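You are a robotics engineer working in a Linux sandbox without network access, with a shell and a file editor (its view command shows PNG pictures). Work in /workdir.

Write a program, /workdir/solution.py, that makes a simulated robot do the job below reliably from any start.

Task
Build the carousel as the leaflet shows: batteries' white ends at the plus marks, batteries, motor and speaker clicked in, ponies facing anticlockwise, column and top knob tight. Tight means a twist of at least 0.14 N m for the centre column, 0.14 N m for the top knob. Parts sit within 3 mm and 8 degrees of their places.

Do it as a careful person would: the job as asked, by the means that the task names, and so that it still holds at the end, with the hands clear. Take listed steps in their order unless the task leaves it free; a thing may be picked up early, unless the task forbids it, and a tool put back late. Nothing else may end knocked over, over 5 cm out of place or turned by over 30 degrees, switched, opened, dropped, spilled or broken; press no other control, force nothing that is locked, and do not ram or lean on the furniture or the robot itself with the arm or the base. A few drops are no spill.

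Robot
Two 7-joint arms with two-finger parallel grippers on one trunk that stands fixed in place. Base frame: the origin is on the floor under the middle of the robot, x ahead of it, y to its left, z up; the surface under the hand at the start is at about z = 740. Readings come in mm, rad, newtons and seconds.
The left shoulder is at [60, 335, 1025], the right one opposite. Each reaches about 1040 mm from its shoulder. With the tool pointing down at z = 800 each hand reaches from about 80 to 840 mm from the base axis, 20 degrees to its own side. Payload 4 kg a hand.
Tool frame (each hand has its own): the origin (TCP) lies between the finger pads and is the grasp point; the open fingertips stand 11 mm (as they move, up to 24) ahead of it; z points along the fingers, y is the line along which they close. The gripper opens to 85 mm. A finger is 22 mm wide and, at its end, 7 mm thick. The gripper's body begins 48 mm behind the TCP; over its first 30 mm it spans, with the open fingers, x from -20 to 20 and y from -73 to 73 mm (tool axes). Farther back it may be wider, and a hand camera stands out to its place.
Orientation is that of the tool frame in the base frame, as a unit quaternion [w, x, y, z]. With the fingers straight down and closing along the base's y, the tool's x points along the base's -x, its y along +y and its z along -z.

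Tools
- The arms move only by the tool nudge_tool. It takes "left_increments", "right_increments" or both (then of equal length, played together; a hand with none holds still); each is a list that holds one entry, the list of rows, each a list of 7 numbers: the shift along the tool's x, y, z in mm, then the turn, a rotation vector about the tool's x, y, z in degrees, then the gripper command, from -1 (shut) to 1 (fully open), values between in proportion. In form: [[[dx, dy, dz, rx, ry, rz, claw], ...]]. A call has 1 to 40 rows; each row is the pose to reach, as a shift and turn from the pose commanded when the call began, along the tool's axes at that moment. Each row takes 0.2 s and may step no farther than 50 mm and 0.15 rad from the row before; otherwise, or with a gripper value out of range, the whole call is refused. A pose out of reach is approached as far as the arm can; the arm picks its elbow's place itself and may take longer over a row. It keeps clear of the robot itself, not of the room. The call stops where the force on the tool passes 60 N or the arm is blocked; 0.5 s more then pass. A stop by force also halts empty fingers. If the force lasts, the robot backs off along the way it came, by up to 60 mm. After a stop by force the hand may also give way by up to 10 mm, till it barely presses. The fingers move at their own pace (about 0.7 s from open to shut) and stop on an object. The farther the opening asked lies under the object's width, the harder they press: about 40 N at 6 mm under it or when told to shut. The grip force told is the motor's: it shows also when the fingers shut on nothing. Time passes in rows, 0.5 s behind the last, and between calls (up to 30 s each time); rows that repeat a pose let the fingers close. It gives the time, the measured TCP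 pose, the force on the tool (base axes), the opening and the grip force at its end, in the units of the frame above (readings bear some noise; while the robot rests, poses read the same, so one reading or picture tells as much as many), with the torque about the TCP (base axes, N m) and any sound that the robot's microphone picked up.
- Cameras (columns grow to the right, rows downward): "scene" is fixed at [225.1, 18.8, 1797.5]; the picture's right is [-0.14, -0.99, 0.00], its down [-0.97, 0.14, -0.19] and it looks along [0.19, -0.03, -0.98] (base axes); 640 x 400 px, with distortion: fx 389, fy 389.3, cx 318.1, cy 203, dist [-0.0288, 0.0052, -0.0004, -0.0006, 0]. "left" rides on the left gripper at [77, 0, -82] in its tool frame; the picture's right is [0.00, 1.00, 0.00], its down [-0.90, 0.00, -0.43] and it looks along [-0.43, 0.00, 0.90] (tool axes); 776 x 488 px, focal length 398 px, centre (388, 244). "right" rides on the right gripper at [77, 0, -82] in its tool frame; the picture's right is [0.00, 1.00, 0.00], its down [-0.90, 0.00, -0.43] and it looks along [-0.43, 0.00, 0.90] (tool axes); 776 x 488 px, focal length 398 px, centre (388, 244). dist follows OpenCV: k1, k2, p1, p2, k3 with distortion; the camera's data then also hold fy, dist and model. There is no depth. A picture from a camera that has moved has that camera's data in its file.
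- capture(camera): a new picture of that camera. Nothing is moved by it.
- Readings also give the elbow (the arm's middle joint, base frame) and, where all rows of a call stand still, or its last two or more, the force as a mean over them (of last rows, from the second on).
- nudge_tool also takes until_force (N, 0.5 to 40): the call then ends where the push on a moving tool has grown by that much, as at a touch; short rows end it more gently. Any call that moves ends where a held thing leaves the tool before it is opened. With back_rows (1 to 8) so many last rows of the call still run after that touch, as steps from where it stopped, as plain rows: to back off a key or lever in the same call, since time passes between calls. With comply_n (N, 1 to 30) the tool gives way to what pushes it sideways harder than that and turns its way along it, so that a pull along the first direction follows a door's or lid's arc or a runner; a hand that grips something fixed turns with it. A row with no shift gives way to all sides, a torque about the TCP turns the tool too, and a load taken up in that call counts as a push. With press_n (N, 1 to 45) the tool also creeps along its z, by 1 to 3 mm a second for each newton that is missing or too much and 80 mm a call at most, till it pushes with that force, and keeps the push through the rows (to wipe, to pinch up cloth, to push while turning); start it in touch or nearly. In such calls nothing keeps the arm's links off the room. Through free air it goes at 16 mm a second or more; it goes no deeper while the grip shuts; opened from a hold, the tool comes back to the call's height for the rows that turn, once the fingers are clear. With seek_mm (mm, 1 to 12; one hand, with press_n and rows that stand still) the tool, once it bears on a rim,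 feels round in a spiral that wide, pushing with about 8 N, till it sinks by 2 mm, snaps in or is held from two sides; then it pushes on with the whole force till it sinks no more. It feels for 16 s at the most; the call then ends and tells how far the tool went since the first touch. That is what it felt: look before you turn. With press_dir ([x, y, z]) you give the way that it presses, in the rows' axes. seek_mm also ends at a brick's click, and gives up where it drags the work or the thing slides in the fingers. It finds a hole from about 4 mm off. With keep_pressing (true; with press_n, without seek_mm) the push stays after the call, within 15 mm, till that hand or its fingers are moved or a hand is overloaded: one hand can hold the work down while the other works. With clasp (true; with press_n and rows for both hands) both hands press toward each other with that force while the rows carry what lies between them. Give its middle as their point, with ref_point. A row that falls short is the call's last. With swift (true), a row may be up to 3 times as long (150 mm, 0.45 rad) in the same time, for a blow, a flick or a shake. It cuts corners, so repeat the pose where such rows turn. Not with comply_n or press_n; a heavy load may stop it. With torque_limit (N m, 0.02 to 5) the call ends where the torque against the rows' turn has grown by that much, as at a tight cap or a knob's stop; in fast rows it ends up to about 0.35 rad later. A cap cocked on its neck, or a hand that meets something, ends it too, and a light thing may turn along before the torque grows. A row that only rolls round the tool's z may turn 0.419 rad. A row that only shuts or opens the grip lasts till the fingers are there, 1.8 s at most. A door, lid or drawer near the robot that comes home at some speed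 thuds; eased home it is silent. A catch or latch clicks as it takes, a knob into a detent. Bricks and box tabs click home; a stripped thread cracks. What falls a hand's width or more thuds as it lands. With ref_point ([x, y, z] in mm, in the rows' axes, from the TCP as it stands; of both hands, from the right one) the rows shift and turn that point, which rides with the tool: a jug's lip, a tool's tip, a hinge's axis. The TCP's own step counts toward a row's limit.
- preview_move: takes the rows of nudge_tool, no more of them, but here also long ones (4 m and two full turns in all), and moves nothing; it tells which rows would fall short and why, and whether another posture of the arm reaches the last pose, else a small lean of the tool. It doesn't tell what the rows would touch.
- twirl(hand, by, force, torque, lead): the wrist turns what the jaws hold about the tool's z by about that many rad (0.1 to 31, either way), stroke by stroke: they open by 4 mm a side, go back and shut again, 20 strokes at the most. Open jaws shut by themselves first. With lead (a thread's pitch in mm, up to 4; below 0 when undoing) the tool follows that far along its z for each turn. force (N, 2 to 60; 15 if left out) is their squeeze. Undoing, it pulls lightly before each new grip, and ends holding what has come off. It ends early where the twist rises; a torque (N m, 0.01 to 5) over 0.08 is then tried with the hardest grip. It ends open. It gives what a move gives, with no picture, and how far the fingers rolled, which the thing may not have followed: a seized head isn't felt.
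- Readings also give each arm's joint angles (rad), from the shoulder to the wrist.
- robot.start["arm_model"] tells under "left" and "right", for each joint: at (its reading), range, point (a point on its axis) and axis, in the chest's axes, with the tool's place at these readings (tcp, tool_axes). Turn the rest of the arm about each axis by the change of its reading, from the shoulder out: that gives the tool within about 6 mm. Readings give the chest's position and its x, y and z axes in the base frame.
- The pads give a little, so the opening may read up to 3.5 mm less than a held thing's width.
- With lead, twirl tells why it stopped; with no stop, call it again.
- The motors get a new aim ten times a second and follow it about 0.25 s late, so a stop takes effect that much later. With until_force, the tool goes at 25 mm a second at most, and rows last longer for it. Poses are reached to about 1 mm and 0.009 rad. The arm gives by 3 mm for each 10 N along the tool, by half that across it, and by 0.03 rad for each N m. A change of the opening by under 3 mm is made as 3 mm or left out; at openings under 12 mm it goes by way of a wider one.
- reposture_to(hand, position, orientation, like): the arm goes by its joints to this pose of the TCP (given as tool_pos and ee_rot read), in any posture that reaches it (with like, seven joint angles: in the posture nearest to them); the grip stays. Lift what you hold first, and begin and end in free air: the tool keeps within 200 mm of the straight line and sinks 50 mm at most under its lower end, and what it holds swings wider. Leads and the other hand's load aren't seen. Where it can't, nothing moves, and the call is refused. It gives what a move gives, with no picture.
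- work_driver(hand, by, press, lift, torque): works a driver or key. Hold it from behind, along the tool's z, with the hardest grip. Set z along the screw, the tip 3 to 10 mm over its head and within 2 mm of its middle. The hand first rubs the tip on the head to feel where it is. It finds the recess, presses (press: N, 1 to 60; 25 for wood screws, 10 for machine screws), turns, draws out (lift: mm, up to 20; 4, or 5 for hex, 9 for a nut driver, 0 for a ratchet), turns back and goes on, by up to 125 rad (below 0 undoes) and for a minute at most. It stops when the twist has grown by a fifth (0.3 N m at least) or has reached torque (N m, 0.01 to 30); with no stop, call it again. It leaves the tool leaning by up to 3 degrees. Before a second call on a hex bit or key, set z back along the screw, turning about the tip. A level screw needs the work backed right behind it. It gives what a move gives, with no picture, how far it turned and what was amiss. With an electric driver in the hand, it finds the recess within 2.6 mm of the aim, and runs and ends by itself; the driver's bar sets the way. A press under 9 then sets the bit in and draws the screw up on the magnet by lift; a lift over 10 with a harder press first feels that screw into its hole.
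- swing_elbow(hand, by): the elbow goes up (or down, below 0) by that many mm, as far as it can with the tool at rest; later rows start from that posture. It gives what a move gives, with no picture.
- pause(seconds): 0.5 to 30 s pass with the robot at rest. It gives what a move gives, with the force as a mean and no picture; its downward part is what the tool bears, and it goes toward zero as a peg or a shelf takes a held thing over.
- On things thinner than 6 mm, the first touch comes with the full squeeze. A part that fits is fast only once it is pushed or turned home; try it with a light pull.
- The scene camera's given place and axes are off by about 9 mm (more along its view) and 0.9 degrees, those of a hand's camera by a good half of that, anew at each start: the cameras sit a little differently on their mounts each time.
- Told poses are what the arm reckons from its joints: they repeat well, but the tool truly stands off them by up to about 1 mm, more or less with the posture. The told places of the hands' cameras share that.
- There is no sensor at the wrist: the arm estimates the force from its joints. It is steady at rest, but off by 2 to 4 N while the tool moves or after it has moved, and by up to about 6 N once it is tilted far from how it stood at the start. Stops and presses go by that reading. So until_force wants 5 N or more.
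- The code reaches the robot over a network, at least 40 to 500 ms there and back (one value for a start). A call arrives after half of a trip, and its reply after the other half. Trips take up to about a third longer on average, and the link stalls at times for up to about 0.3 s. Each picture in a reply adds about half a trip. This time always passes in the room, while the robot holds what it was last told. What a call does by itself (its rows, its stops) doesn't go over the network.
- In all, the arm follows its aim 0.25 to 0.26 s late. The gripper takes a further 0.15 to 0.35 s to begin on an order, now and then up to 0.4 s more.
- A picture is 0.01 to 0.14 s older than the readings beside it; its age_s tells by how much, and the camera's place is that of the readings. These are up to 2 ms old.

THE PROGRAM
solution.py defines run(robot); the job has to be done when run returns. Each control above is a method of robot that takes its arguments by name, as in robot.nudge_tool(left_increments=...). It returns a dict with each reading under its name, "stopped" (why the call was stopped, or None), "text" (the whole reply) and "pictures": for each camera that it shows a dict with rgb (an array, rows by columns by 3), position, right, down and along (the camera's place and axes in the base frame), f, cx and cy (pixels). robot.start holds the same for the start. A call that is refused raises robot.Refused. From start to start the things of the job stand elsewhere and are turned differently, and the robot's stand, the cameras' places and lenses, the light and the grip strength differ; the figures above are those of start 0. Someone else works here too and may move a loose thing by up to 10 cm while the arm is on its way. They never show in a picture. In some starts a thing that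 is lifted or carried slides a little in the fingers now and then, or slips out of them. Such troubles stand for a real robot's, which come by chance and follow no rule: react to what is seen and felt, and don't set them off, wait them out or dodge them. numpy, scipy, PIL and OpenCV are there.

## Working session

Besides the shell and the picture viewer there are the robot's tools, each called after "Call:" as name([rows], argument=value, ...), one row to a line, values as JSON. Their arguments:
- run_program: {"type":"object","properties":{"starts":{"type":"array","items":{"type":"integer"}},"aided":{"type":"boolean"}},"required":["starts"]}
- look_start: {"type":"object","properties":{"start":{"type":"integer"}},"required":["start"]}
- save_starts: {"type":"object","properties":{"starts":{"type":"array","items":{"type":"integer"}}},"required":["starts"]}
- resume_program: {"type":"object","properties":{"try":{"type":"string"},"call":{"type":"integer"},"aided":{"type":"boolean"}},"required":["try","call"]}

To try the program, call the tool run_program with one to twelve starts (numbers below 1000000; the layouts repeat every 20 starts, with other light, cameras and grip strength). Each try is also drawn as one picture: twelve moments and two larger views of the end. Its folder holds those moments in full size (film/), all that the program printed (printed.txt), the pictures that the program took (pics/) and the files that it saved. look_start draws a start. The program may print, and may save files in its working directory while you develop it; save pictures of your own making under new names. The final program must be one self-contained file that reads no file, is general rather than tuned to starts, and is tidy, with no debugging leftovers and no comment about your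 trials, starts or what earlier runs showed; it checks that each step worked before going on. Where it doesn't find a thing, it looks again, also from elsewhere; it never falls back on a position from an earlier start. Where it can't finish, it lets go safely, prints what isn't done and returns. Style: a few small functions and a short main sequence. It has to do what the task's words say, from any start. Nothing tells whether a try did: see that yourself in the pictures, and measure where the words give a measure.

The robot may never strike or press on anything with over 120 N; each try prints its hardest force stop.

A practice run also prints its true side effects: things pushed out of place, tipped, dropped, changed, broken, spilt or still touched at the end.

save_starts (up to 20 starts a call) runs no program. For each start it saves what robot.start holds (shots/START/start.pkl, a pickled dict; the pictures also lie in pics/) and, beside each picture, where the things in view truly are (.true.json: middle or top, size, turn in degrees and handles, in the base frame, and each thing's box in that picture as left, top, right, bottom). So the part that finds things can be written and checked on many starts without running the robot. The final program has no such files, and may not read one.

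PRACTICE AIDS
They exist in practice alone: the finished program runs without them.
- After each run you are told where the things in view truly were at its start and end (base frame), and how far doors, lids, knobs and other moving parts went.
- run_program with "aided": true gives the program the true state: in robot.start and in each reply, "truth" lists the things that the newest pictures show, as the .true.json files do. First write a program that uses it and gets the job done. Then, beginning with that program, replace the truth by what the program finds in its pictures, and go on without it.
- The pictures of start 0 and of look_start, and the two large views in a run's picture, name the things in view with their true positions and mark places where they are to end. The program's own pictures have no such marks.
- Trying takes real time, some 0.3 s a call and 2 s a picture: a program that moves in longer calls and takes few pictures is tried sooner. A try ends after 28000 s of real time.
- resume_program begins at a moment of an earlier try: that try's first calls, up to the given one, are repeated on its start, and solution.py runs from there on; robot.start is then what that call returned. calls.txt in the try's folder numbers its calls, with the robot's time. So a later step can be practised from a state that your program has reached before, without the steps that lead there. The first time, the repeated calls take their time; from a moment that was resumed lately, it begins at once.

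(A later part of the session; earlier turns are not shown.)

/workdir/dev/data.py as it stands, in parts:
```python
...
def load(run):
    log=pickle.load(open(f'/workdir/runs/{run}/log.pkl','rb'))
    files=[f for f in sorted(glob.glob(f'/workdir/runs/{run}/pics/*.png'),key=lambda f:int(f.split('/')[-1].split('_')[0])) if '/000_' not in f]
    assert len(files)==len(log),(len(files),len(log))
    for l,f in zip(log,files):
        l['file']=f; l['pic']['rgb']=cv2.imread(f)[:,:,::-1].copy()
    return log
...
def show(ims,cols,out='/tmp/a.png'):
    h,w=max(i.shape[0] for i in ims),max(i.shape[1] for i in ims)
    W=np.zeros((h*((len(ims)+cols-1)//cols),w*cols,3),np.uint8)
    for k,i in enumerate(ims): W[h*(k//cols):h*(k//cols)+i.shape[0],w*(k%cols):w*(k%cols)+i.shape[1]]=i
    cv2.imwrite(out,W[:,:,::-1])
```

```bash
cd /workdir; cat dev/data.py dev/geo.py dev/geo2.py
```

```text
import pickle, glob, json, numpy as np, cv2
from lib0 import *
np.set_printoptions(precision=3,suppress=True,linewidth=200)
def load(run):
    log=pickle.load(open(f'/workdir/runs/{run}/log.pkl','rb'))
    files=[f for f in sorted(glob.glob(f'/workdir/runs/{run}/pics/*.png'),key=lambda f:int(f.split('/')[-1].split('_')[0])) if '/000_' not in f]
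    assert len(files)==len(log),(len(files),len(log))
    for l,f in zip(log,files):
        l['file']=f; l['pic']['rgb']=cv2.imread(f)[:,:,::-1].copy()
    return log
class V:
    def __init__(s,l,x):
        p=l['pic']; C=np.array([p['right'],p['down'],p['along']]).T
        u,_,v=np.linalg.svd(C); s.C0=u@v; s.p0=np.array(p['position']); s.rgb=p['rgb']; s.hand=l['hand']; s.l=l; s.set(x)
    def set(s,x):
        x=np.array(x,float); s.C=s.C0@Rot.from_rotvec(x[3:6]/1000).as_matrix(); s.p=s.p0+s.C0@x[:3]; s.f=398.5+(x[6] if len(x)>6 else 0); s.k=x[7]/1000 if len(x)>7 else 0
    def proj(s,P):
        q=(P-s.p)@s.C; n=q[...,:2]/q[...,2:]; n=n*(1+s.k*(n**2).sum(-1,keepdims=True)); return n*s.f+[387.5,243.5]
def rect(v,o,ex,ey,xr,yr,res=6,grid=10,gain=1.6):
    xs=np.arange(xr[0],xr[1],1/res); ys=np.arange(yr[1],yr[0],-1/res)
    P=np.array(o,float)+xs[None,:,None]*np.array(ex)+ys[:,None,None]*np.array(ey)
    uv=v.proj(P).astype(np.float32); im=cv2.remap(v.rgb,uv[...,0],uv[...,1],cv2.INTER_CUBIC)
    im=np.clip(im*float(gain),0,255).astype(np.uint8)
    for x in range(int(np.ceil(xr[0]/grid))*grid,xr[1],grid):
        for y in range(int(np.ceil(yr[0]/grid))*grid,yr[1],grid):
            cv2.circle(im,(int(round((x-xr[0])*res)),int(round((yr[1]-y)*res))),2 if x==0 and y==0 else 1,(255,0,255),-1)
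    return im
def show(ims,cols,out='/tmp/a.png'):
    h,w=max(i.shape[0] for i in ims),max(i.shape[1] for i in ims)
    W=np.zeros((h*((len(ims)+cols-1)//cols),w*cols,3),np.uint8)
    for k,i in enumerate(ims): W[h*(k//cols):h*(k//cols)+i.shape[0],w*(k%cols):w*(k%cols)+i.shape[1]]=i
    cv2.imwrite(out,W[:,:,::-1])
from data import *
from scipy.optimize import least_squares
# edge rows: x y z tx ty tz r  pol(3)  facing(3)
def pack(P,T,r=0,w=None,F=None):
    n=len(P); W=np.tile(np.array(w if w is not None else [0,0,0],float),(n,1))
    return np.c_[P,T,np.full(n,r),W,np.zeros((n,3)) if F is None else F]
def ring(r,z,w=None,c=(0,0),n=40,face=0):
    a=np.arange(n)*2*np.pi/n+0.01; U=np.c_[np.cos(a),np.sin(a),0*a]
    return pack(U*r+[c[0],c[1],z],np.c_[-np.sin(a),np.cos(a),0*a],0,w,U*face)
def line(a,b,w=None,n=5,r=0,m=0.15):
    a,b=np.array(a,float),np.array(b,float); t=np.linspace(m,1-m,n)[:,None] if n>1 else np.array([[.5]])
    return pack(a+(b-a)*t,np.tile((b-a)/np.linalg.norm(b-a),(n,1)),r,w)
def poly(pts,z,w=None,n=4,m=0.2):
    ns=n if hasattr(n,'__len__') else [n]*len(pts)
    return np.vstack([line([*pts[i],z],[*pts[(i+1)%len(pts)],z],w,ns[i],0,m) for i in range(len(pts)) if ns[i]])
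def box(x0,x1,y0,y1,z,w=None,n=4,m=0.2): return poly([(x0,y0),(x1,y0),(x1,y1),(x0,y1)],z,w,n,m)
def hexa(af,z,a0,w=None): return poly([(af/3**.5*np.cos(a),af/3**.5*np.sin(a)) for a in np.radians(a0+np.arange(6)*60)],z,w,4,0.25)
def rod(a,b,r,w=None,n=8): return np.vstack([line(a,b,w,n,r,0.05),line(b,a,w,n,r,0.05)])
def place(E,p,yaw):
    E=E.copy(); R=Rz(yaw); E[:,:3]=E[:,:3]@R.T+p; E[:,3:6]=E[:,3:6]@R.T; E[:,10:13]=E[:,10:13]@R.T; return E
def proj_edges(v,E):
    o=np.cross(E[:,3:6],v.p-E[:,:3]); o/=np.linalg.norm(o,axis=1,keepdims=True)
    P=E[:,:3]+o*E[:,6:7]; uv=v.proj(P); t=v.proj(P+E[:,3:6]*0.1)-uv; t/=np.linalg.norm(t,axis=1,keepdims=True)
    return uv,np.c_[-t[:,1],t[:,0]]
def measure(v,E,rng,thr=2.5):
    if not hasattr(v,'im'): v.im=cv2.GaussianBlur(v.rgb.astype(np.float32),(0,0),0.6)
    uv,n=proj_edges(v,E); s=np.arange(-rng-1,rng+1.01,0.5); t=np.c_[n[:,1],-n[:,0]]
    prof=0
    for k in (-1,0,1):
        q=(uv[:,None]+n[:,None]*s[None,:,None]+k*t[:,None]).astype(np.float32)
        prof=prof+cv2.remap(v.im,q[...,0],q[...,1],cv2.INTER_CUBIC,borderMode=cv2.BORDER_REPLICATE)/3
    g=prof[:,:-2]-prof[:,2:]; s=s[1:-1]; W=E[:,7:10]; nw=np.linalg.norm(W,axis=1)
    g=np.where(nw[:,None]>0,np.einsum('nkc,nc->nk',g,W/np.maximum(nw,1e-9)[:,None]),np.linalg.norm(g,axis=2))
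    pk=(g[:,1:-1]>=g[:,:-2])&(g[:,1:-1]>g[:,2:])
    sc=np.where(pk,g[:,1:-1]*np.exp(-0.5*(s[1:-1]/(0.7*rng))**2),-1); k=sc.argmax(1)+1; i=np.arange(len(E))
    a,b,c=g[i,k-1],g[i,k],g[i,k+1]; off=s[k]+0.25*(a-c)/np.minimum(a-2*b+c,-1e-6)
    ok=(sc.max(1)>0)&(b>thr)&(uv[:,0]>4)&(uv[:,0]<771)&(uv[:,1]>4)&(uv[:,1]<483)
    if not getattr(v,'nomask',0): ok&=~((uv[:,1]>300)&(abs(uv[:,0]-388)>125))
    d=v.p-E[:,:3]; d/=np.linalg.norm(d,axis=1,keepdims=True); F=E[:,10:13]
    ok&=((F*d).sum(1)>0.1*np.linalg.norm(F,axis=1)-1e-9)
    return uv+n*np.clip(off,-rng,rng)[:,None],n,ok
def fit(views,build,G,free,X,freeX=True,rngs=(6,3,2,1.5),perview=0,verbose=True):
    G=dict(G); X={h:np.array(x,float) for h,x in X.items()}; hands=sorted({v.hand for v in views}) if freeX else []
    D=np.zeros((len(views),3))
    def unpack(x):
        for i,k in enumerate(free): G[k]=x[i]
        o=len(free)
        for h in hands: X[h]=x[o:o+len(X[h])]; o+=len(X[h])
        if perview: D[:]=x[o:].reshape(-1,3)
        for v,d in zip(views,D): v.set(X[v.hand]); v.p=v.p+d
        return build(type('G',(),G))
    x=np.r_[[G[k] for k in free],*[X[h] for h in hands],D.ravel() if perview else []]; x0=x.copy()
    for rng in rngs:
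        E=unpack(x); M=[measure(v,E,rng) for v in views]
        def res(x):
            E=unpack(x)
            return np.concatenate([((proj_edges(v,E)[0]-q)*n).sum(1)[ok] for v,(q,n,ok) in zip(views,M)]+[D.ravel()*perview,(x-x0)*0.02])
        for it in range(2):
            r=res(x); J=np.array([(res(x+1e-3*e)-r)/1e-3 for e in np.eye(len(x))]).T; dx=0*x
            for k in range(6):
                w=1/(1+((r+J@dx)/(rng/4))**2); dx=-np.linalg.solve((J.T*w)@J,(J.T*w)@r)
            x=x+dx
    r=res(x)
    if verbose:
        print('n',len(r),'med',np.median(abs(r)).round(3),' '.join(f'{k}={G[k]:.2f}' for k in free))
        for h in hands: print(h,X[h])
    return G,X,D
def overlay(v,E,c,half=80,sc=4,gain=1.5):
    u=np.round(v.proj(np.array(c,float))).astype(int); x0,y0=u[0]-half,u[1]-half
    M=np.array([[sc,0,-x0*sc],[0,sc,-y0*sc]],float); im=cv2.warpAffine(v.rgb,M,(int(2*half*sc),int(2*half*sc)),flags=cv2.INTER_CUBIC)
    im=np.clip(im*float(gain),0,255).astype(np.uint8)
    for q in proj_edges(v,E)[0]: cv2.circle(im,(int(round((q[0]-x0)*sc)),int(round((q[1]-y0)*sc))),1,(255,0,255),-1)
    return im
BR=(1,1,1); DK=(-1,-1,-1); RED=(1,0,0)
def plus(cx,cy,a,b,z):
    pts=[(a,-b),(a,b),(b,b),(b,a),(-b,a),(-b,b),(-a,b),(-a,-b),(-b,-b),(-b,-a),(b,-a),(b,-b)]
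    return poly([(cx+x,cy+y) for x,y in pts],z,RED,[1,3,3]*4,0.25)
def base(g):
    E=[]
    for s in (1,-1):
        E+=[plus(g.px,s*g.py,g.pa,g.pb,g.pz),box(g.m0,g.m1,s*g.by-g.bw,s*g.by+g.bw,g.mz,RED,[1,5,1,5]),box(g.g0,g.g1,s*g.by-g.bw,s*g.by+g.bw,g.gz,RED,[1,5,1,5])]
    E+=[ring(g.ro,g.rz,(-1,1,1),n=80,face=-1),ring(g.ri,g.rz,DK,n=80),ring(g.so,g.sz,BR,(g.sx,0),24),ring(g.si,g.sz,DK,(g.sx,0),24),hexa(g.af,g.hz,g.ha,RED)]
    return place(np.vstack(E),[g.x,g.y,740],g.yaw)
GB=dict(x=552,y=-60,yaw=0,px=21,py=63.5,pa=8,pb=2,pz=743-740,m0=-28,m1=-26,g0=26,g1=28,by=40,bw=6,mz=20,gz=20,ro=80,ri=77.5,rz=30,so=17,si=14.6,sz=8,sx=-50,af=10,hz=46,ha=30)
def table(g):
    E=[ring(g.to,g.tz,(1,-1,-1),n=80,face=-1),ring(g.ti,g.tz,(0,1,1),n=80),ring(g.to,g.tb,(1,-1,-1),n=80,face=1),hexa(g.taf,g.thz,g.tha,DK),ring(g.thr,g.thz,BR,n=24)]
    for k in range(6):
        S=[]
        pts=[(g.kr-g.ka,-g.kb),(g.kr+g.ka,-g.kb),(g.kr+g.ka,g.kb),(g.kr-g.ka,g.kb)]
        for z,f in ((g.kz,-1),(g.tz,1)):
            e=poly(pts,z,(0,-1,-1),4); e[:,10]=f*e[:,4]; e[:,11]=-f*e[:,3]; S.append(e)
        E.append(place(np.vstack(S),0,60*k))
    return place(np.vstack(E),[g.tx,g.ty,740],g.tyaw)
GT=dict(tx=569,ty=299,tyaw=47,to=75,ti=70,tz=4,tb=0,taf=11,thz=16,tha=0,thr=13,kr=56,ka=6.5,kb=8,kz=14)
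from geo import *
log=load('003_start0')
X={'right':[0.6,1.8,0.0,-1,1.5,-3.7],'left':[1.4,4.3,2.6,13.9,0.5,5.4]}
vs=[V(l,X[l['hand']]) for l in log]
T=lambda t:[v for v in vs if v.l['tag']==t]
YE=(1,.5,-1)
def at(g,E): return place(np.vstack(E),[g.x,g.y,740],getattr(g,'yaw',0))
ims=[]
def go(name,views,b,G,i=0,half=60,sc=3.5,z=750,**k):
    print(name); G,_,D=fit(views,b,G,list(G),X,freeX=False,perview=2,**k); ims.append(overlay(views[i],b(type('G',(),G)),[G['x'],G['y'],z],half,sc,1.2)); return G
go('gear',T('gear')+T('battery')+T('collar'),lambda g:at(g,[ring(g.r,g.z,BR),ring(g.hr,g.hz,BR,n=24),hexa(g.af,g.hz,0,DK)]),dict(x=448,y=-318,yaw=-99,r=24,z=6,hr=9,hz=15,af=10.5))
go('collar',T('collar')+T('gear'),lambda g:at(g,[ring(g.r,g.z,BR),ring(g.hr,g.z,DK,n=16)]),dict(x=522,y=-263,r=10,z=8,hr=3.3))
go('speaker',T('speaker')+[vs[66],vs[71]],lambda g:at(g,[ring(g.r,g.z,DK,face=-1),ring(g.r,g.zb,DK,face=1),ring(g.r1,g.z1,BR),ring(g.r2,g.z1,DK),ring(g.r3,g.z3,BR,n=20)]),dict(x=608,y=78,r=14,z=11,zb=0,r1=12.3,r2=10.3,r3=5,z1=12,z3=12))
go('battery',T('battery')+T('gear')+T('knob'),lambda g:at(g,[rod((-24,0,g.z),(9,0,g.z),g.r,(-1,0,-1)),rod((11,0,g.z),(23,0,g.z),g.r2,BR,4),line((g.a,3,g.z+6.8),(g.a,-3,g.z+6.8),BR),line((g.b,-3,g.z+6.8),(g.b,3,g.z+6.8),BR),line((g.c,3,g.z+6.8),(g.c,-3,g.z+6.8),(-1,0,-1))]),dict(x=472,y=-379,yaw=181,z=7,r=7,r2=7.1,a=10,b=24,c=-25),1,70,3)
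go('motor',T('motor'),lambda g:at(g,[ring(g.dr,g.z,(0,-1,-1),(g.dx,0),16),box(g.a,g.b,-g.w,g.w,g.z,BR),rod((g.p0,0,7.5),(g.p1,0,7.5),g.pr,BR,3)]),dict(x=396,y=-77,yaw=130,z=15,dr=2.5,dx=-6,a=-8.5,b=10,w=6.5,p0=13,p1=18,pr=3),2)
go('knob',T('knob')+T('battery'),lambda g:at(g,[ring(g.r,g.z,YE,face=-1),ring(g.r,g.zb,YE,face=1),rod((0,0,2),(0,0,11),g.r,YE,4)]),dict(x=463,y=-429,r=11,z=12,zb=0),1)
go('column',T('column')+T('canopy'),lambda g:at(g,[ring(g.r,g.z,YE,face=-1),ring(g.r,g.z1,YE,face=1),ring(g.r,g.zb,YE,face=1),ring(g.r1,g.z2,(-1,0,1),face=1),rod((0,0,15),(0,0,75),g.r1,(-1,1,1),12),rod((0,0,90),(0,0,120),g.r2,None,8)]),dict(x=655,y=-382,r=11,z=87,z1=81,z2=12,zb=0,r1=10,r2=2.5),3,70,3,800)
def can(g):
    E=[ring(g.hr,g.hz,None,n=24),ring(g.ho,g.hz,DK,n=12),ring(g.r,g.z,None,n=60,face=-1),ring(g.r,g.zb,None,n=60,face=1)]
    for k in range(12): E.append(place(line((20,0,g.za),(72,0,g.zc),(0,(-1)**k,(-1)**k),8,0,0.02),0,30*k))
    return at(g,E)
for y in (4,34): go('canopy',T('canopy'),can,dict(x=635,y=-257,yaw=y,hr=12,hz=40,ho=3.2,r=75,z=8,zb=0,za=26,zc=9),1,140,1.5)
def pon(g): return at(g,[ring(g.r,g.z,YE,n=16,face=-1),rod((0,0,60),(0,0,87),g.r,YE,8),line((g.a,-5,g.sz),(g.a,5,g.sz),(-1,-1,0),4),line((g.b,5,g.sz),(g.b,-5,g.sz),(-1,-1,0),4)])
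go('pony',T('pony'),pon,dict(x=392,y=86,yaw=-90,r=2.5,z=89,a=4.5,b=-5.5,sz=55),3,70,3,790)
show(ims,4)
```

View /workdir/start0/pics/000_scene.png

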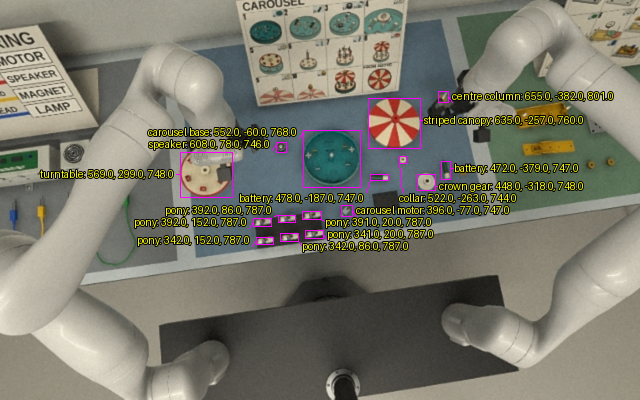

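```bash
cd /workdir; cat shots/0/pics/000_scene.true.json | head -c 3500; echo; ls shots/0 shots/0/pics; python -c "
import pickle
s=pickle.load(open('shots/0/start.pkl','rb'))
print(s.keys()); print({k:(v if k!='rgb' else v.shape) for k,v in s['pictures']['scene'].items()}); print(s['arm_model'])"
```

```text
{"time_s": 0.0, "things": [{"name": "carousel base", "centre": [552.0, -60.0, 768.0], "size": [160.0, 160.0, 56.0], "yaw": -90.0, "tilt": 0, "foot_top_z": [740.0, 796.0], "box": [303, 130, 360, 187]}, {"name": "crown gear", "centre": [448.0, -318.0, 748.0], "size": [49.0, 49.0, 15.0], "yaw": -99.0, "tilt": 0, "foot_top_z": [740.0, 755.0], "box": [417, 174, 435, 190]}, {"name": "turntable", "centre": [569.0, 299.0, 748.0], "size": [150.0, 150.0, 16.0], "yaw": 47.0, "tilt": 0, "foot_top_z": [740.0, 756.0], "box": [180, 152, 232, 197]}, {"name": "pony", "centre": [342.0, 152.0, 787.0], "size": [48.0, 12.0, 84.0], "yaw": -90.0, "tilt": 0, "foot_top_z": [745.0, 829.0], "box": [256, 237, 273, 244]}, {"name": "pony", "centre": [342.0, 86.0, 787.0], "size": [48.0, 12.0, 84.0], "yaw": -90.0, "tilt": 0, "foot_top_z": [745.0, 829.0], "box": [280, 233, 298, 241]}, {"name": "pony", "centre": [341.0, 20.0, 787.0], "size": [48.0, 12.0, 84.0], "yaw": -90.0, "tilt": 0, "foot_top_z": [745.0, 829.0], "box": [305, 230, 323, 238]}, {"name": "pony", "centre": [392.0, 152.0, 787.0], "size": [48.0, 12.0, 84.0], "yaw": -90.0, "tilt": 0, "foot_top_z": [745.0, 829.0], "box": [253, 218, 271, 226]}, {"name": "pony", "centre": [392.0, 86.0, 787.0], "size": [48.0, 12.0, 84.0], "yaw": -90.0, "tilt": 0, "foot_top_z": [745.0, 829.0], "box": [278, 215, 295, 222]}, {"name": "pony", "centre": [391.0, 20.0, 787.0], "size": [48.0, 12.0, 84.0], "yaw": -90.0, "tilt": 0, "foot_top_z": [745.0, 829.0], "box":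 [302, 211, 321, 219]}, {"name": "striped canopy", "centre": [635.0, -257.0, 760.0], "size": [151.0, 151.0, 40.0], "yaw": 4.0, "tilt": 0, "foot_top_z": [740.0, 780.0], "box": [368, 98, 420, 148]}, {"name": "collar", "centre": [522.0, -263.0, 744.0], "size": [20.0, 20.0, 8.0], "yaw": -144.0, "tilt": 0, "foot_top_z": [740.0, 748.0], "box": [399, 156, 406, 163]}, {"name": "battery", "centre": [472.0, -379.0, 747.0], "size": [14.0, 50.0, 14.0], "yaw": 91.0, "tilt": 0, "foot_top_z": [740.0, 754.0], "box": [441, 161, 450, 179]}, {"name": "battery", "centre": [478.0, -187.0, 747.0], "size": [14.0, 50.0, 14.0], "yaw": 169.0, "tilt": 0, "foot_top_z": [740.0, 754.0], "box": [370, 174, 388, 180]}, {"name": "carousel motor", "centre": [396.0, -77.0, 747.0], "size": [20.0, 37.0, 15.0], "yaw": -140.0, "tilt": 0, "foot_top_z": [740.0, 755.0], "box": [341, 205, 352, 216]}, {"name": "speaker", "centre": [608.0, 78.0, 746.0], "size": [28.0, 28.0, 12.0], "yaw": 71.0, "tilt": 0, "foot_top_z": [740.0, 752.0], "box": [276, 142, 286, 152]}, {"name": "centre column", "centre": [655.0, -382.0, 801.0], "size": [22.0, 22.0, 123.0], "yaw": -74.0, "tilt": 0, "foot_top_z": [740.0, 863.0], "box": [438, 91, 448, 102]}]}
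shots/0:
pics
start.pkl

shots/0/pics:
000_left.json
000_left.png
000_left.true.json
000_right.json
000_right.png
000_right.true.json
000_scene.json
000_scene.png
000_scene.true.json
dict_keys(['stopped', 'text', 't', 'left_tool_pos', 'left_ee_rot', 'left_contact_force', 'left_moment', 'left_grip_width', 'left_grasp_force', 'left_joint angles', 'left_elbow', 'right_tool_pos', 'right_ee_rot', 'right_contact_force', 'right_moment', 'right_grip_width', 'right_grasp_force', 'right_joint angles', 'right_elbow', 'chest position', 'chest axes', 'pictures', 'arm_model'])
{'position': array([ 225.1,   18.8, 1797.5]), 'right': array([-0.138 , -0.9904,  0.    ]), 'down': array([-0.9724,  0.1355, -0.1901]), 'along': array([ 0.1883, -0.0262, -0.9818]), 'f': 389.0, 'cx': 318.1, 'cy': 203.0, 'fy': 389.3, 'dist': array([-0.0288,  0.0052, -0.0004, -0.0006,  0.    ]), 'model': 'radial', 'age_s': 0.118, 'rgb': (400, 640, 3)}
{'left': {'at': [-0.08098, 0.53547, -0.71349, 1.34809, 0.34697, 1.38352, 2.51589], 'range': [[-3.05433, 3.05433], [-2.19911, 2.19911], [-3.05433, 3.05433], [0.03491, 2.53073], [-3.05433, 3.05433], [-2.04204, 2.04204], [-3.05433, 3.05433]], 'point': [[60.0, 330.0, -128.4], [59.6, 335.4, 0.0], [166.0, 350.4, 180.9], [269.8, 354.0, 364.0], [432.6, 228.9, 327.3], [516.8, 167.8, 307.6], [516.7, 167.7, 140.1]], 'axis': [[0.0, 0.0, -1.0], [-0.081, 0.9967, 0.0], [0.5085, 0.0413, 0.8601], [0.4999, 0.7992, -0.3339], [0.7961, -0.5758, -0.1862], [0.586, 0.8103, 0.0002], [0.0, 0.0002, -1.0]], 'slides': [False, False, False, False, False, False, False], 'tcp': [516.7, 167.7, -1.9], 'tool_axes': [[-1.0, 0.0004, 0.0], [0.0004, 1.0, 0.0002], [0.0, 0.0002, -1.0]]}, 'right': {'at': [-0.63809, 0.68714, -1.14581, 1.45526, 0.62692, 1.39818, 2.6159], 'range': [[-3.05433, 3.05433], [-2.19911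, 2.19911], [-3.05433, 3.05433], [0.03491, 2.53073], [-3.05433, 3.05433], [-2.04204, 2.04204], [-3.05433, 3.05433]], 'point': [[60.0, -330.0, -128.4], [56.8, -334.3, 0.0], [160.2, -418.9, 162.6], [265.4, -493.6, 328.9], [440.9, -385.7, 297.0], [531.1, -333.2, 279.0], [531.2, -332.9, 111.5]], 'axis': [[0.0, 0.0, 1.0], [0.5957, 0.8032, 0.0], [-0.5096, 0.3779, -0.773], [-0.3201, 0.7507, 0.578], [-0.8521, -0.4948, 0.1707], [-0.5022, 0.8648, -0.0001], [-0.001, -0.0005, 1.0]], 'slides': [False, False, False, False, False, False, False], 'tcp': [531.3, -332.9, -30.5], 'tool_axes': [[-1.0, -0.0004, -0.001], [-0.0004, 1.0, 0.0005], [0.001, 0.0005, -1.0]]}}
```

```bash
cd /workdir/dev; python -c "
from data import *
log=load('003_start0')
from collections import OrderedDict
d=OrderedDict()
for i,l in enumerate(log): d.setdefault(l['tag'],[]).append(i)
print(d)
ims=[cv2.resize(log[d[t][0]]['pic']['rgb'],None,fx=.66,fy=.66,interpolation=cv2.INTER_AREA) for t in ['base','canopy','knob','table','pony','motor']]
log=load('004_start0')
print([(i,l['tag']) for i,l in enumerate(log)])
ims+=[cv2.resize(log[i]['pic']['rgb'],None,fx=.66,fy=.66,interpolation=cv2.INTER_AREA) for i in (1,len(log)-7,len(log)-3)]
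show(ims,3)
"
```

```text
OrderedDict({'base': [0, 1, 2, 3, 4, 5, 6, 7, 8, 9, 10, 11, 12, 63, 64, 65, 66], 'canopy': [13, 14, 15, 16, 17, 18, 19, 20], 'column': [21, 22, 23, 24, 25, 26], 'knob': [27, 28, 29, 30, 31], 'battery': [32, 33], 'gear': [34, 35, 36, 37], 'collar': [38, 39], 'rest': [40, 41], 'motor': [42, 43, 44, 45, 46, 47, 48, 49, 50, 51], 'table': [52, 53, 54, 55, 56, 57, 58, 59, 60, 61, 62], 'speaker': [67, 68, 69], 'pony': [70, 71, 72, 73, 74, 75, 76], 'fingers': [77, 78, 79, 80, 81, 82, 83]})
[(0, 'held'), (1, 'over'), (2, 'in'), (3, 'after'), (4, 'held'), (5, 'over'), (6, 'in'), (7, 'after'), (8, 'held'), (9, 'over'), (10, 'in'), (11, 'after'), (12, 'held'), (13, 'over'), (14, 'in'), (15, 'after')]
```

View /tmp/a.png

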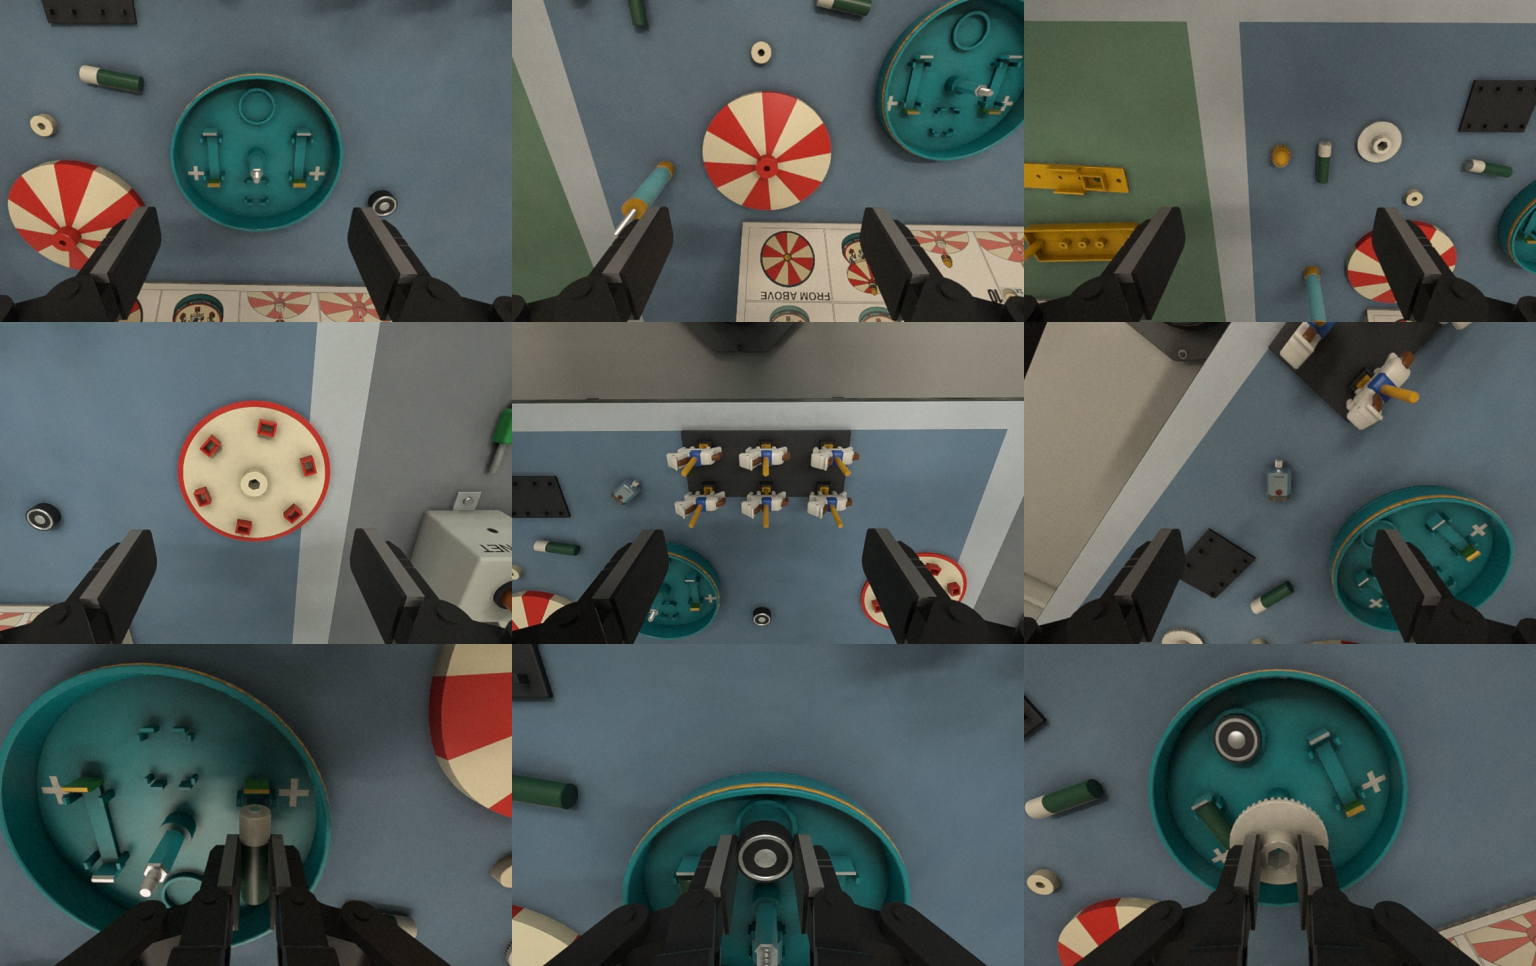

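```bash
mkdir -p /workdir/dev/src; cd /workdir/dev
cat > src/a_core.py <<'EOF'
import numpy as np
import cv2
from numpy.linalg import inv, norm
from scipy.spatial.transform import Rotation

TABLE = 740.0
TIP = 24.2
WRIST = 310.0
REACH = 722.0


def pose(x=0.0, y=0.0, z=0.0, yaw=0.0, pitch=0.0, roll=0.0):
    return frame(Rotation.from_euler("ZYX", [yaw, pitch, roll], degrees=True), (x, y, z))


def frame(rotation, place=(0, 0, 0)):
    T = np.eye(4)
    T[:3, :3], T[:3, 3] = rotation.as_matrix(), place
    return T


def from_step(step):
    return frame(Rotation.from_rotvec(step[3:], degrees=True), step[:3])


def to_step(T):
    return np.r_[T[:3, 3], Rotation.from_matrix(T[:3, :3]).as_rotvec(degrees=True)]


def apply(T, points):
    return np.asarray(points) @ T[:3, :3].T + T[:3, 3]


def heading(v):
    return np.degrees(np.arctan2(v[1], v[0]))


DOWN = pose(pitch=180)
CAMERA = pose(76.8, 0, -81.9, pitch=-25.45) @ pose(yaw=90)


class Arm:
    def __init__(self, robot, side):
        self.robot, self.side = robot, side
        self.sign = 1 if side == "left" else -1
        self.shoulder = np.array([60.0, 335.0 * self.sign, 1025.0])
        self.opening = 85.0
        self.read(robot.start)
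        self.aim = self.tool

    def read(self, reply):
        w, x, y, z = reply[self.side + "_ee_rot"]
        self.tool = frame(Rotation.from_quat([x, y, z, w]), reply[self.side + "_tool_pos"])
        self.reply = reply

    def split(self, T):
        turn = Rotation.from_matrix((T @ DOWN)[:3, :3])
        _, _, z, w = turn.as_quat()
        yaw = 2 * heading((w, z))
        lean = (turn * Rotation.from_euler("z", -yaw, degrees=True)).as_rotvec(degrees=True)
        roll = (yaw - heading(T[:3, 3] - self.shoulder) + 20 * self.sign) % 360 - 180
        return np.r_[T[:3, 3], lean[:2], roll]

    def join(self, v):
        yaw = v[5] + 180 - 20 * self.sign + heading(v[:3] - self.shoulder)
        return from_step(np.r_[v[:5], 0]) @ pose(yaw=yaw) @ DOWN

    def path(self, start, goal, stride=45.0):
        a, b = self.split(start), self.split(goal)
        n = int(np.ceil(max(norm((b - a)[:3]) / stride, norm((b - a)[3:]) / 8, 1)))
        while True:
            poses = [self.join(v) for v in np.linspace(a, b, n + 1)]
            if all(norm(to_step(inv(p) @ q)[3:]) < 8.4 for p, q in zip(poses, poses[1:])):
                return poses[1:]
            n += 1 + n // 10

    def follow(self, poses, **options):
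        for k in range(0, len(poses), 40):
            rows = [[*map(float, to_step(inv(self.aim) @ T)), self.opening / 42.5 - 1] for T in poses[k:k + 40]]
            self.read(self.robot.nudge_tool(**{self.side + "_increments": [rows]}, **options))
            self.aim = poses[k:k + 40][-1]
            miss = to_step(inv(self.aim) @ self.tool)
            if self.reply['stopped'] or norm(miss) > 2.5:
                print('miss', self.side, miss.round(1), self.aim[:3,3].round(), self.reply['stopped'])
                self.aim = self.tool
            else:
                self.aim = self.aim @ from_step(0.4 * miss)

    def go(self, goal):
        self.follow(self.path(self.aim, goal) + [goal] * 2)

EOF
cat > src/z_shim.py <<'EOF'


# ---- practice shim ----
import pickle as _pickle, traceback as _tb
class _Log:
    def __init__(s, robot):
        s.r = robot; s.Refused = robot.Refused; s.start = robot.start; s.f = open('log.pkl', 'wb'); s.n = 0
        s.put('start', {}, robot.start)
    def put(s, name, kw, r):
        if isinstance(r, dict):
            r = dict(r); r['pictures'] = {c: {k: v for k, v in p.items() if k != 'rgb'} for c, p in (r.get('pictures') or {}).items()}
        _pickle.dump((name, kw, r), s.f); s.f.flush()
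    def __getattr__(s, name):
        def call(**kw):
            s.n += 1
            try: r = getattr(s.r, name)(**kw)
            except s.Refused as e:
                s.put(name, kw, str(e)); raise
            s.put(name, kw, r); return r
        return call
_run = run
def run(robot):
    _run(_Log(robot))
EOF
cat > /tmp/exp.py <<'EOF'
def run(robot):
    L, R = Arm(robot, 'left'), Arm(robot, 'right')
    truth = {}
    def snap(a):
        r = robot.capture(camera=a.side)
        for t in r['truth'] if isinstance(r['truth'], list) else r['truth']['things']: truth[t['name']] = t
    def park(a): a.go(a.join(np.array([340, 460*a.sign, 1030, 0, 0, -150*a.sign])))
    park(L)
    for a, name in ((R, 'striped canopy'), (L, 'turntable')):
        for x, y in ((510, 440), (670, 440), (660, 160), (510, 150), (340, 150), (340, 460)):
            a.go(a.join(np.array([x, y*a.sign, 1030, 0, 0, -150*a.sign]))); snap(a)
        c = np.array(truth[name]['centre'], float)
        for roll, d in ((-150, 220), (-60, 250), (30, 220), (120, 250)):
            T = a.join(np.array([c[0], c[1], 745, 0, 0, roll*a.sign])) @ pose(-20, 0, -d+50)
            T[2, 3] = max(T[2, 3], 900)
            w = T[:3, 3] + [0, 0, 310] - a.shoulder
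            h = np.sqrt(715**2 - w[2]**2); n = norm(w[:2])
            if n > h: T[:2, 3] -= w[:2]/n*(n-h)
            a.go(T); snap(a)
        a.go(pose(z=80) @ a.aim if norm(w[:2])<600 else a.aim)
        park(a)
    robot.capture(camera='scene')
EOF
cat src/a_core.py /tmp/exp.py src/z_shim.py > ../solution.py
python -c "
exec(open('src/a_core.py').read()); print(CAMERA.round(3))
import pickle
s=pickle.load(open('../runs/004_start0/log.pkl','rb')); print(str(s[0]['reply'])[:600])
"
```

```text
[[  0.     -0.903  -0.43   76.8  ]
 [  1.      0.      0.      0.   ]
 [  0.     -0.43    0.903 -81.9  ]
 [  0.      0.      0.      1.   ]]
{'stopped': None, 'text': 'taken', 'taken': '', 'truth': [{'name': 'carousel base', 'centre': [552.0, -60.0, 768.0], 'size': [160.0, 160.0, 56.0], 'yaw': -90.0, 'tilt': 0, 'foot_top_z': [740.0, 796.0]}, {'name': 'crown gear', 'centre': [448.0, -318.0, 748.0], 'size': [49.0, 49.0, 15.0], 'yaw': -99.0, 'tilt': 0, 'foot_top_z': [740.0, 755.0]}, {'name': 'turntable', 'centre': [569.0, 299.0, 748.0], 'size': [150.0, 150.0, 16.0], 'yaw': 47.0, 'tilt': 0, 'foot_top_z': [740.0, 756.0]}, {'name': 'pony', 'centre': [342.0, 152.0, 787.0], 'size': [48.0, 12.0, 84.0], 'yaw': -90.0, 'tilt': 0, 'foot_top_z':
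```

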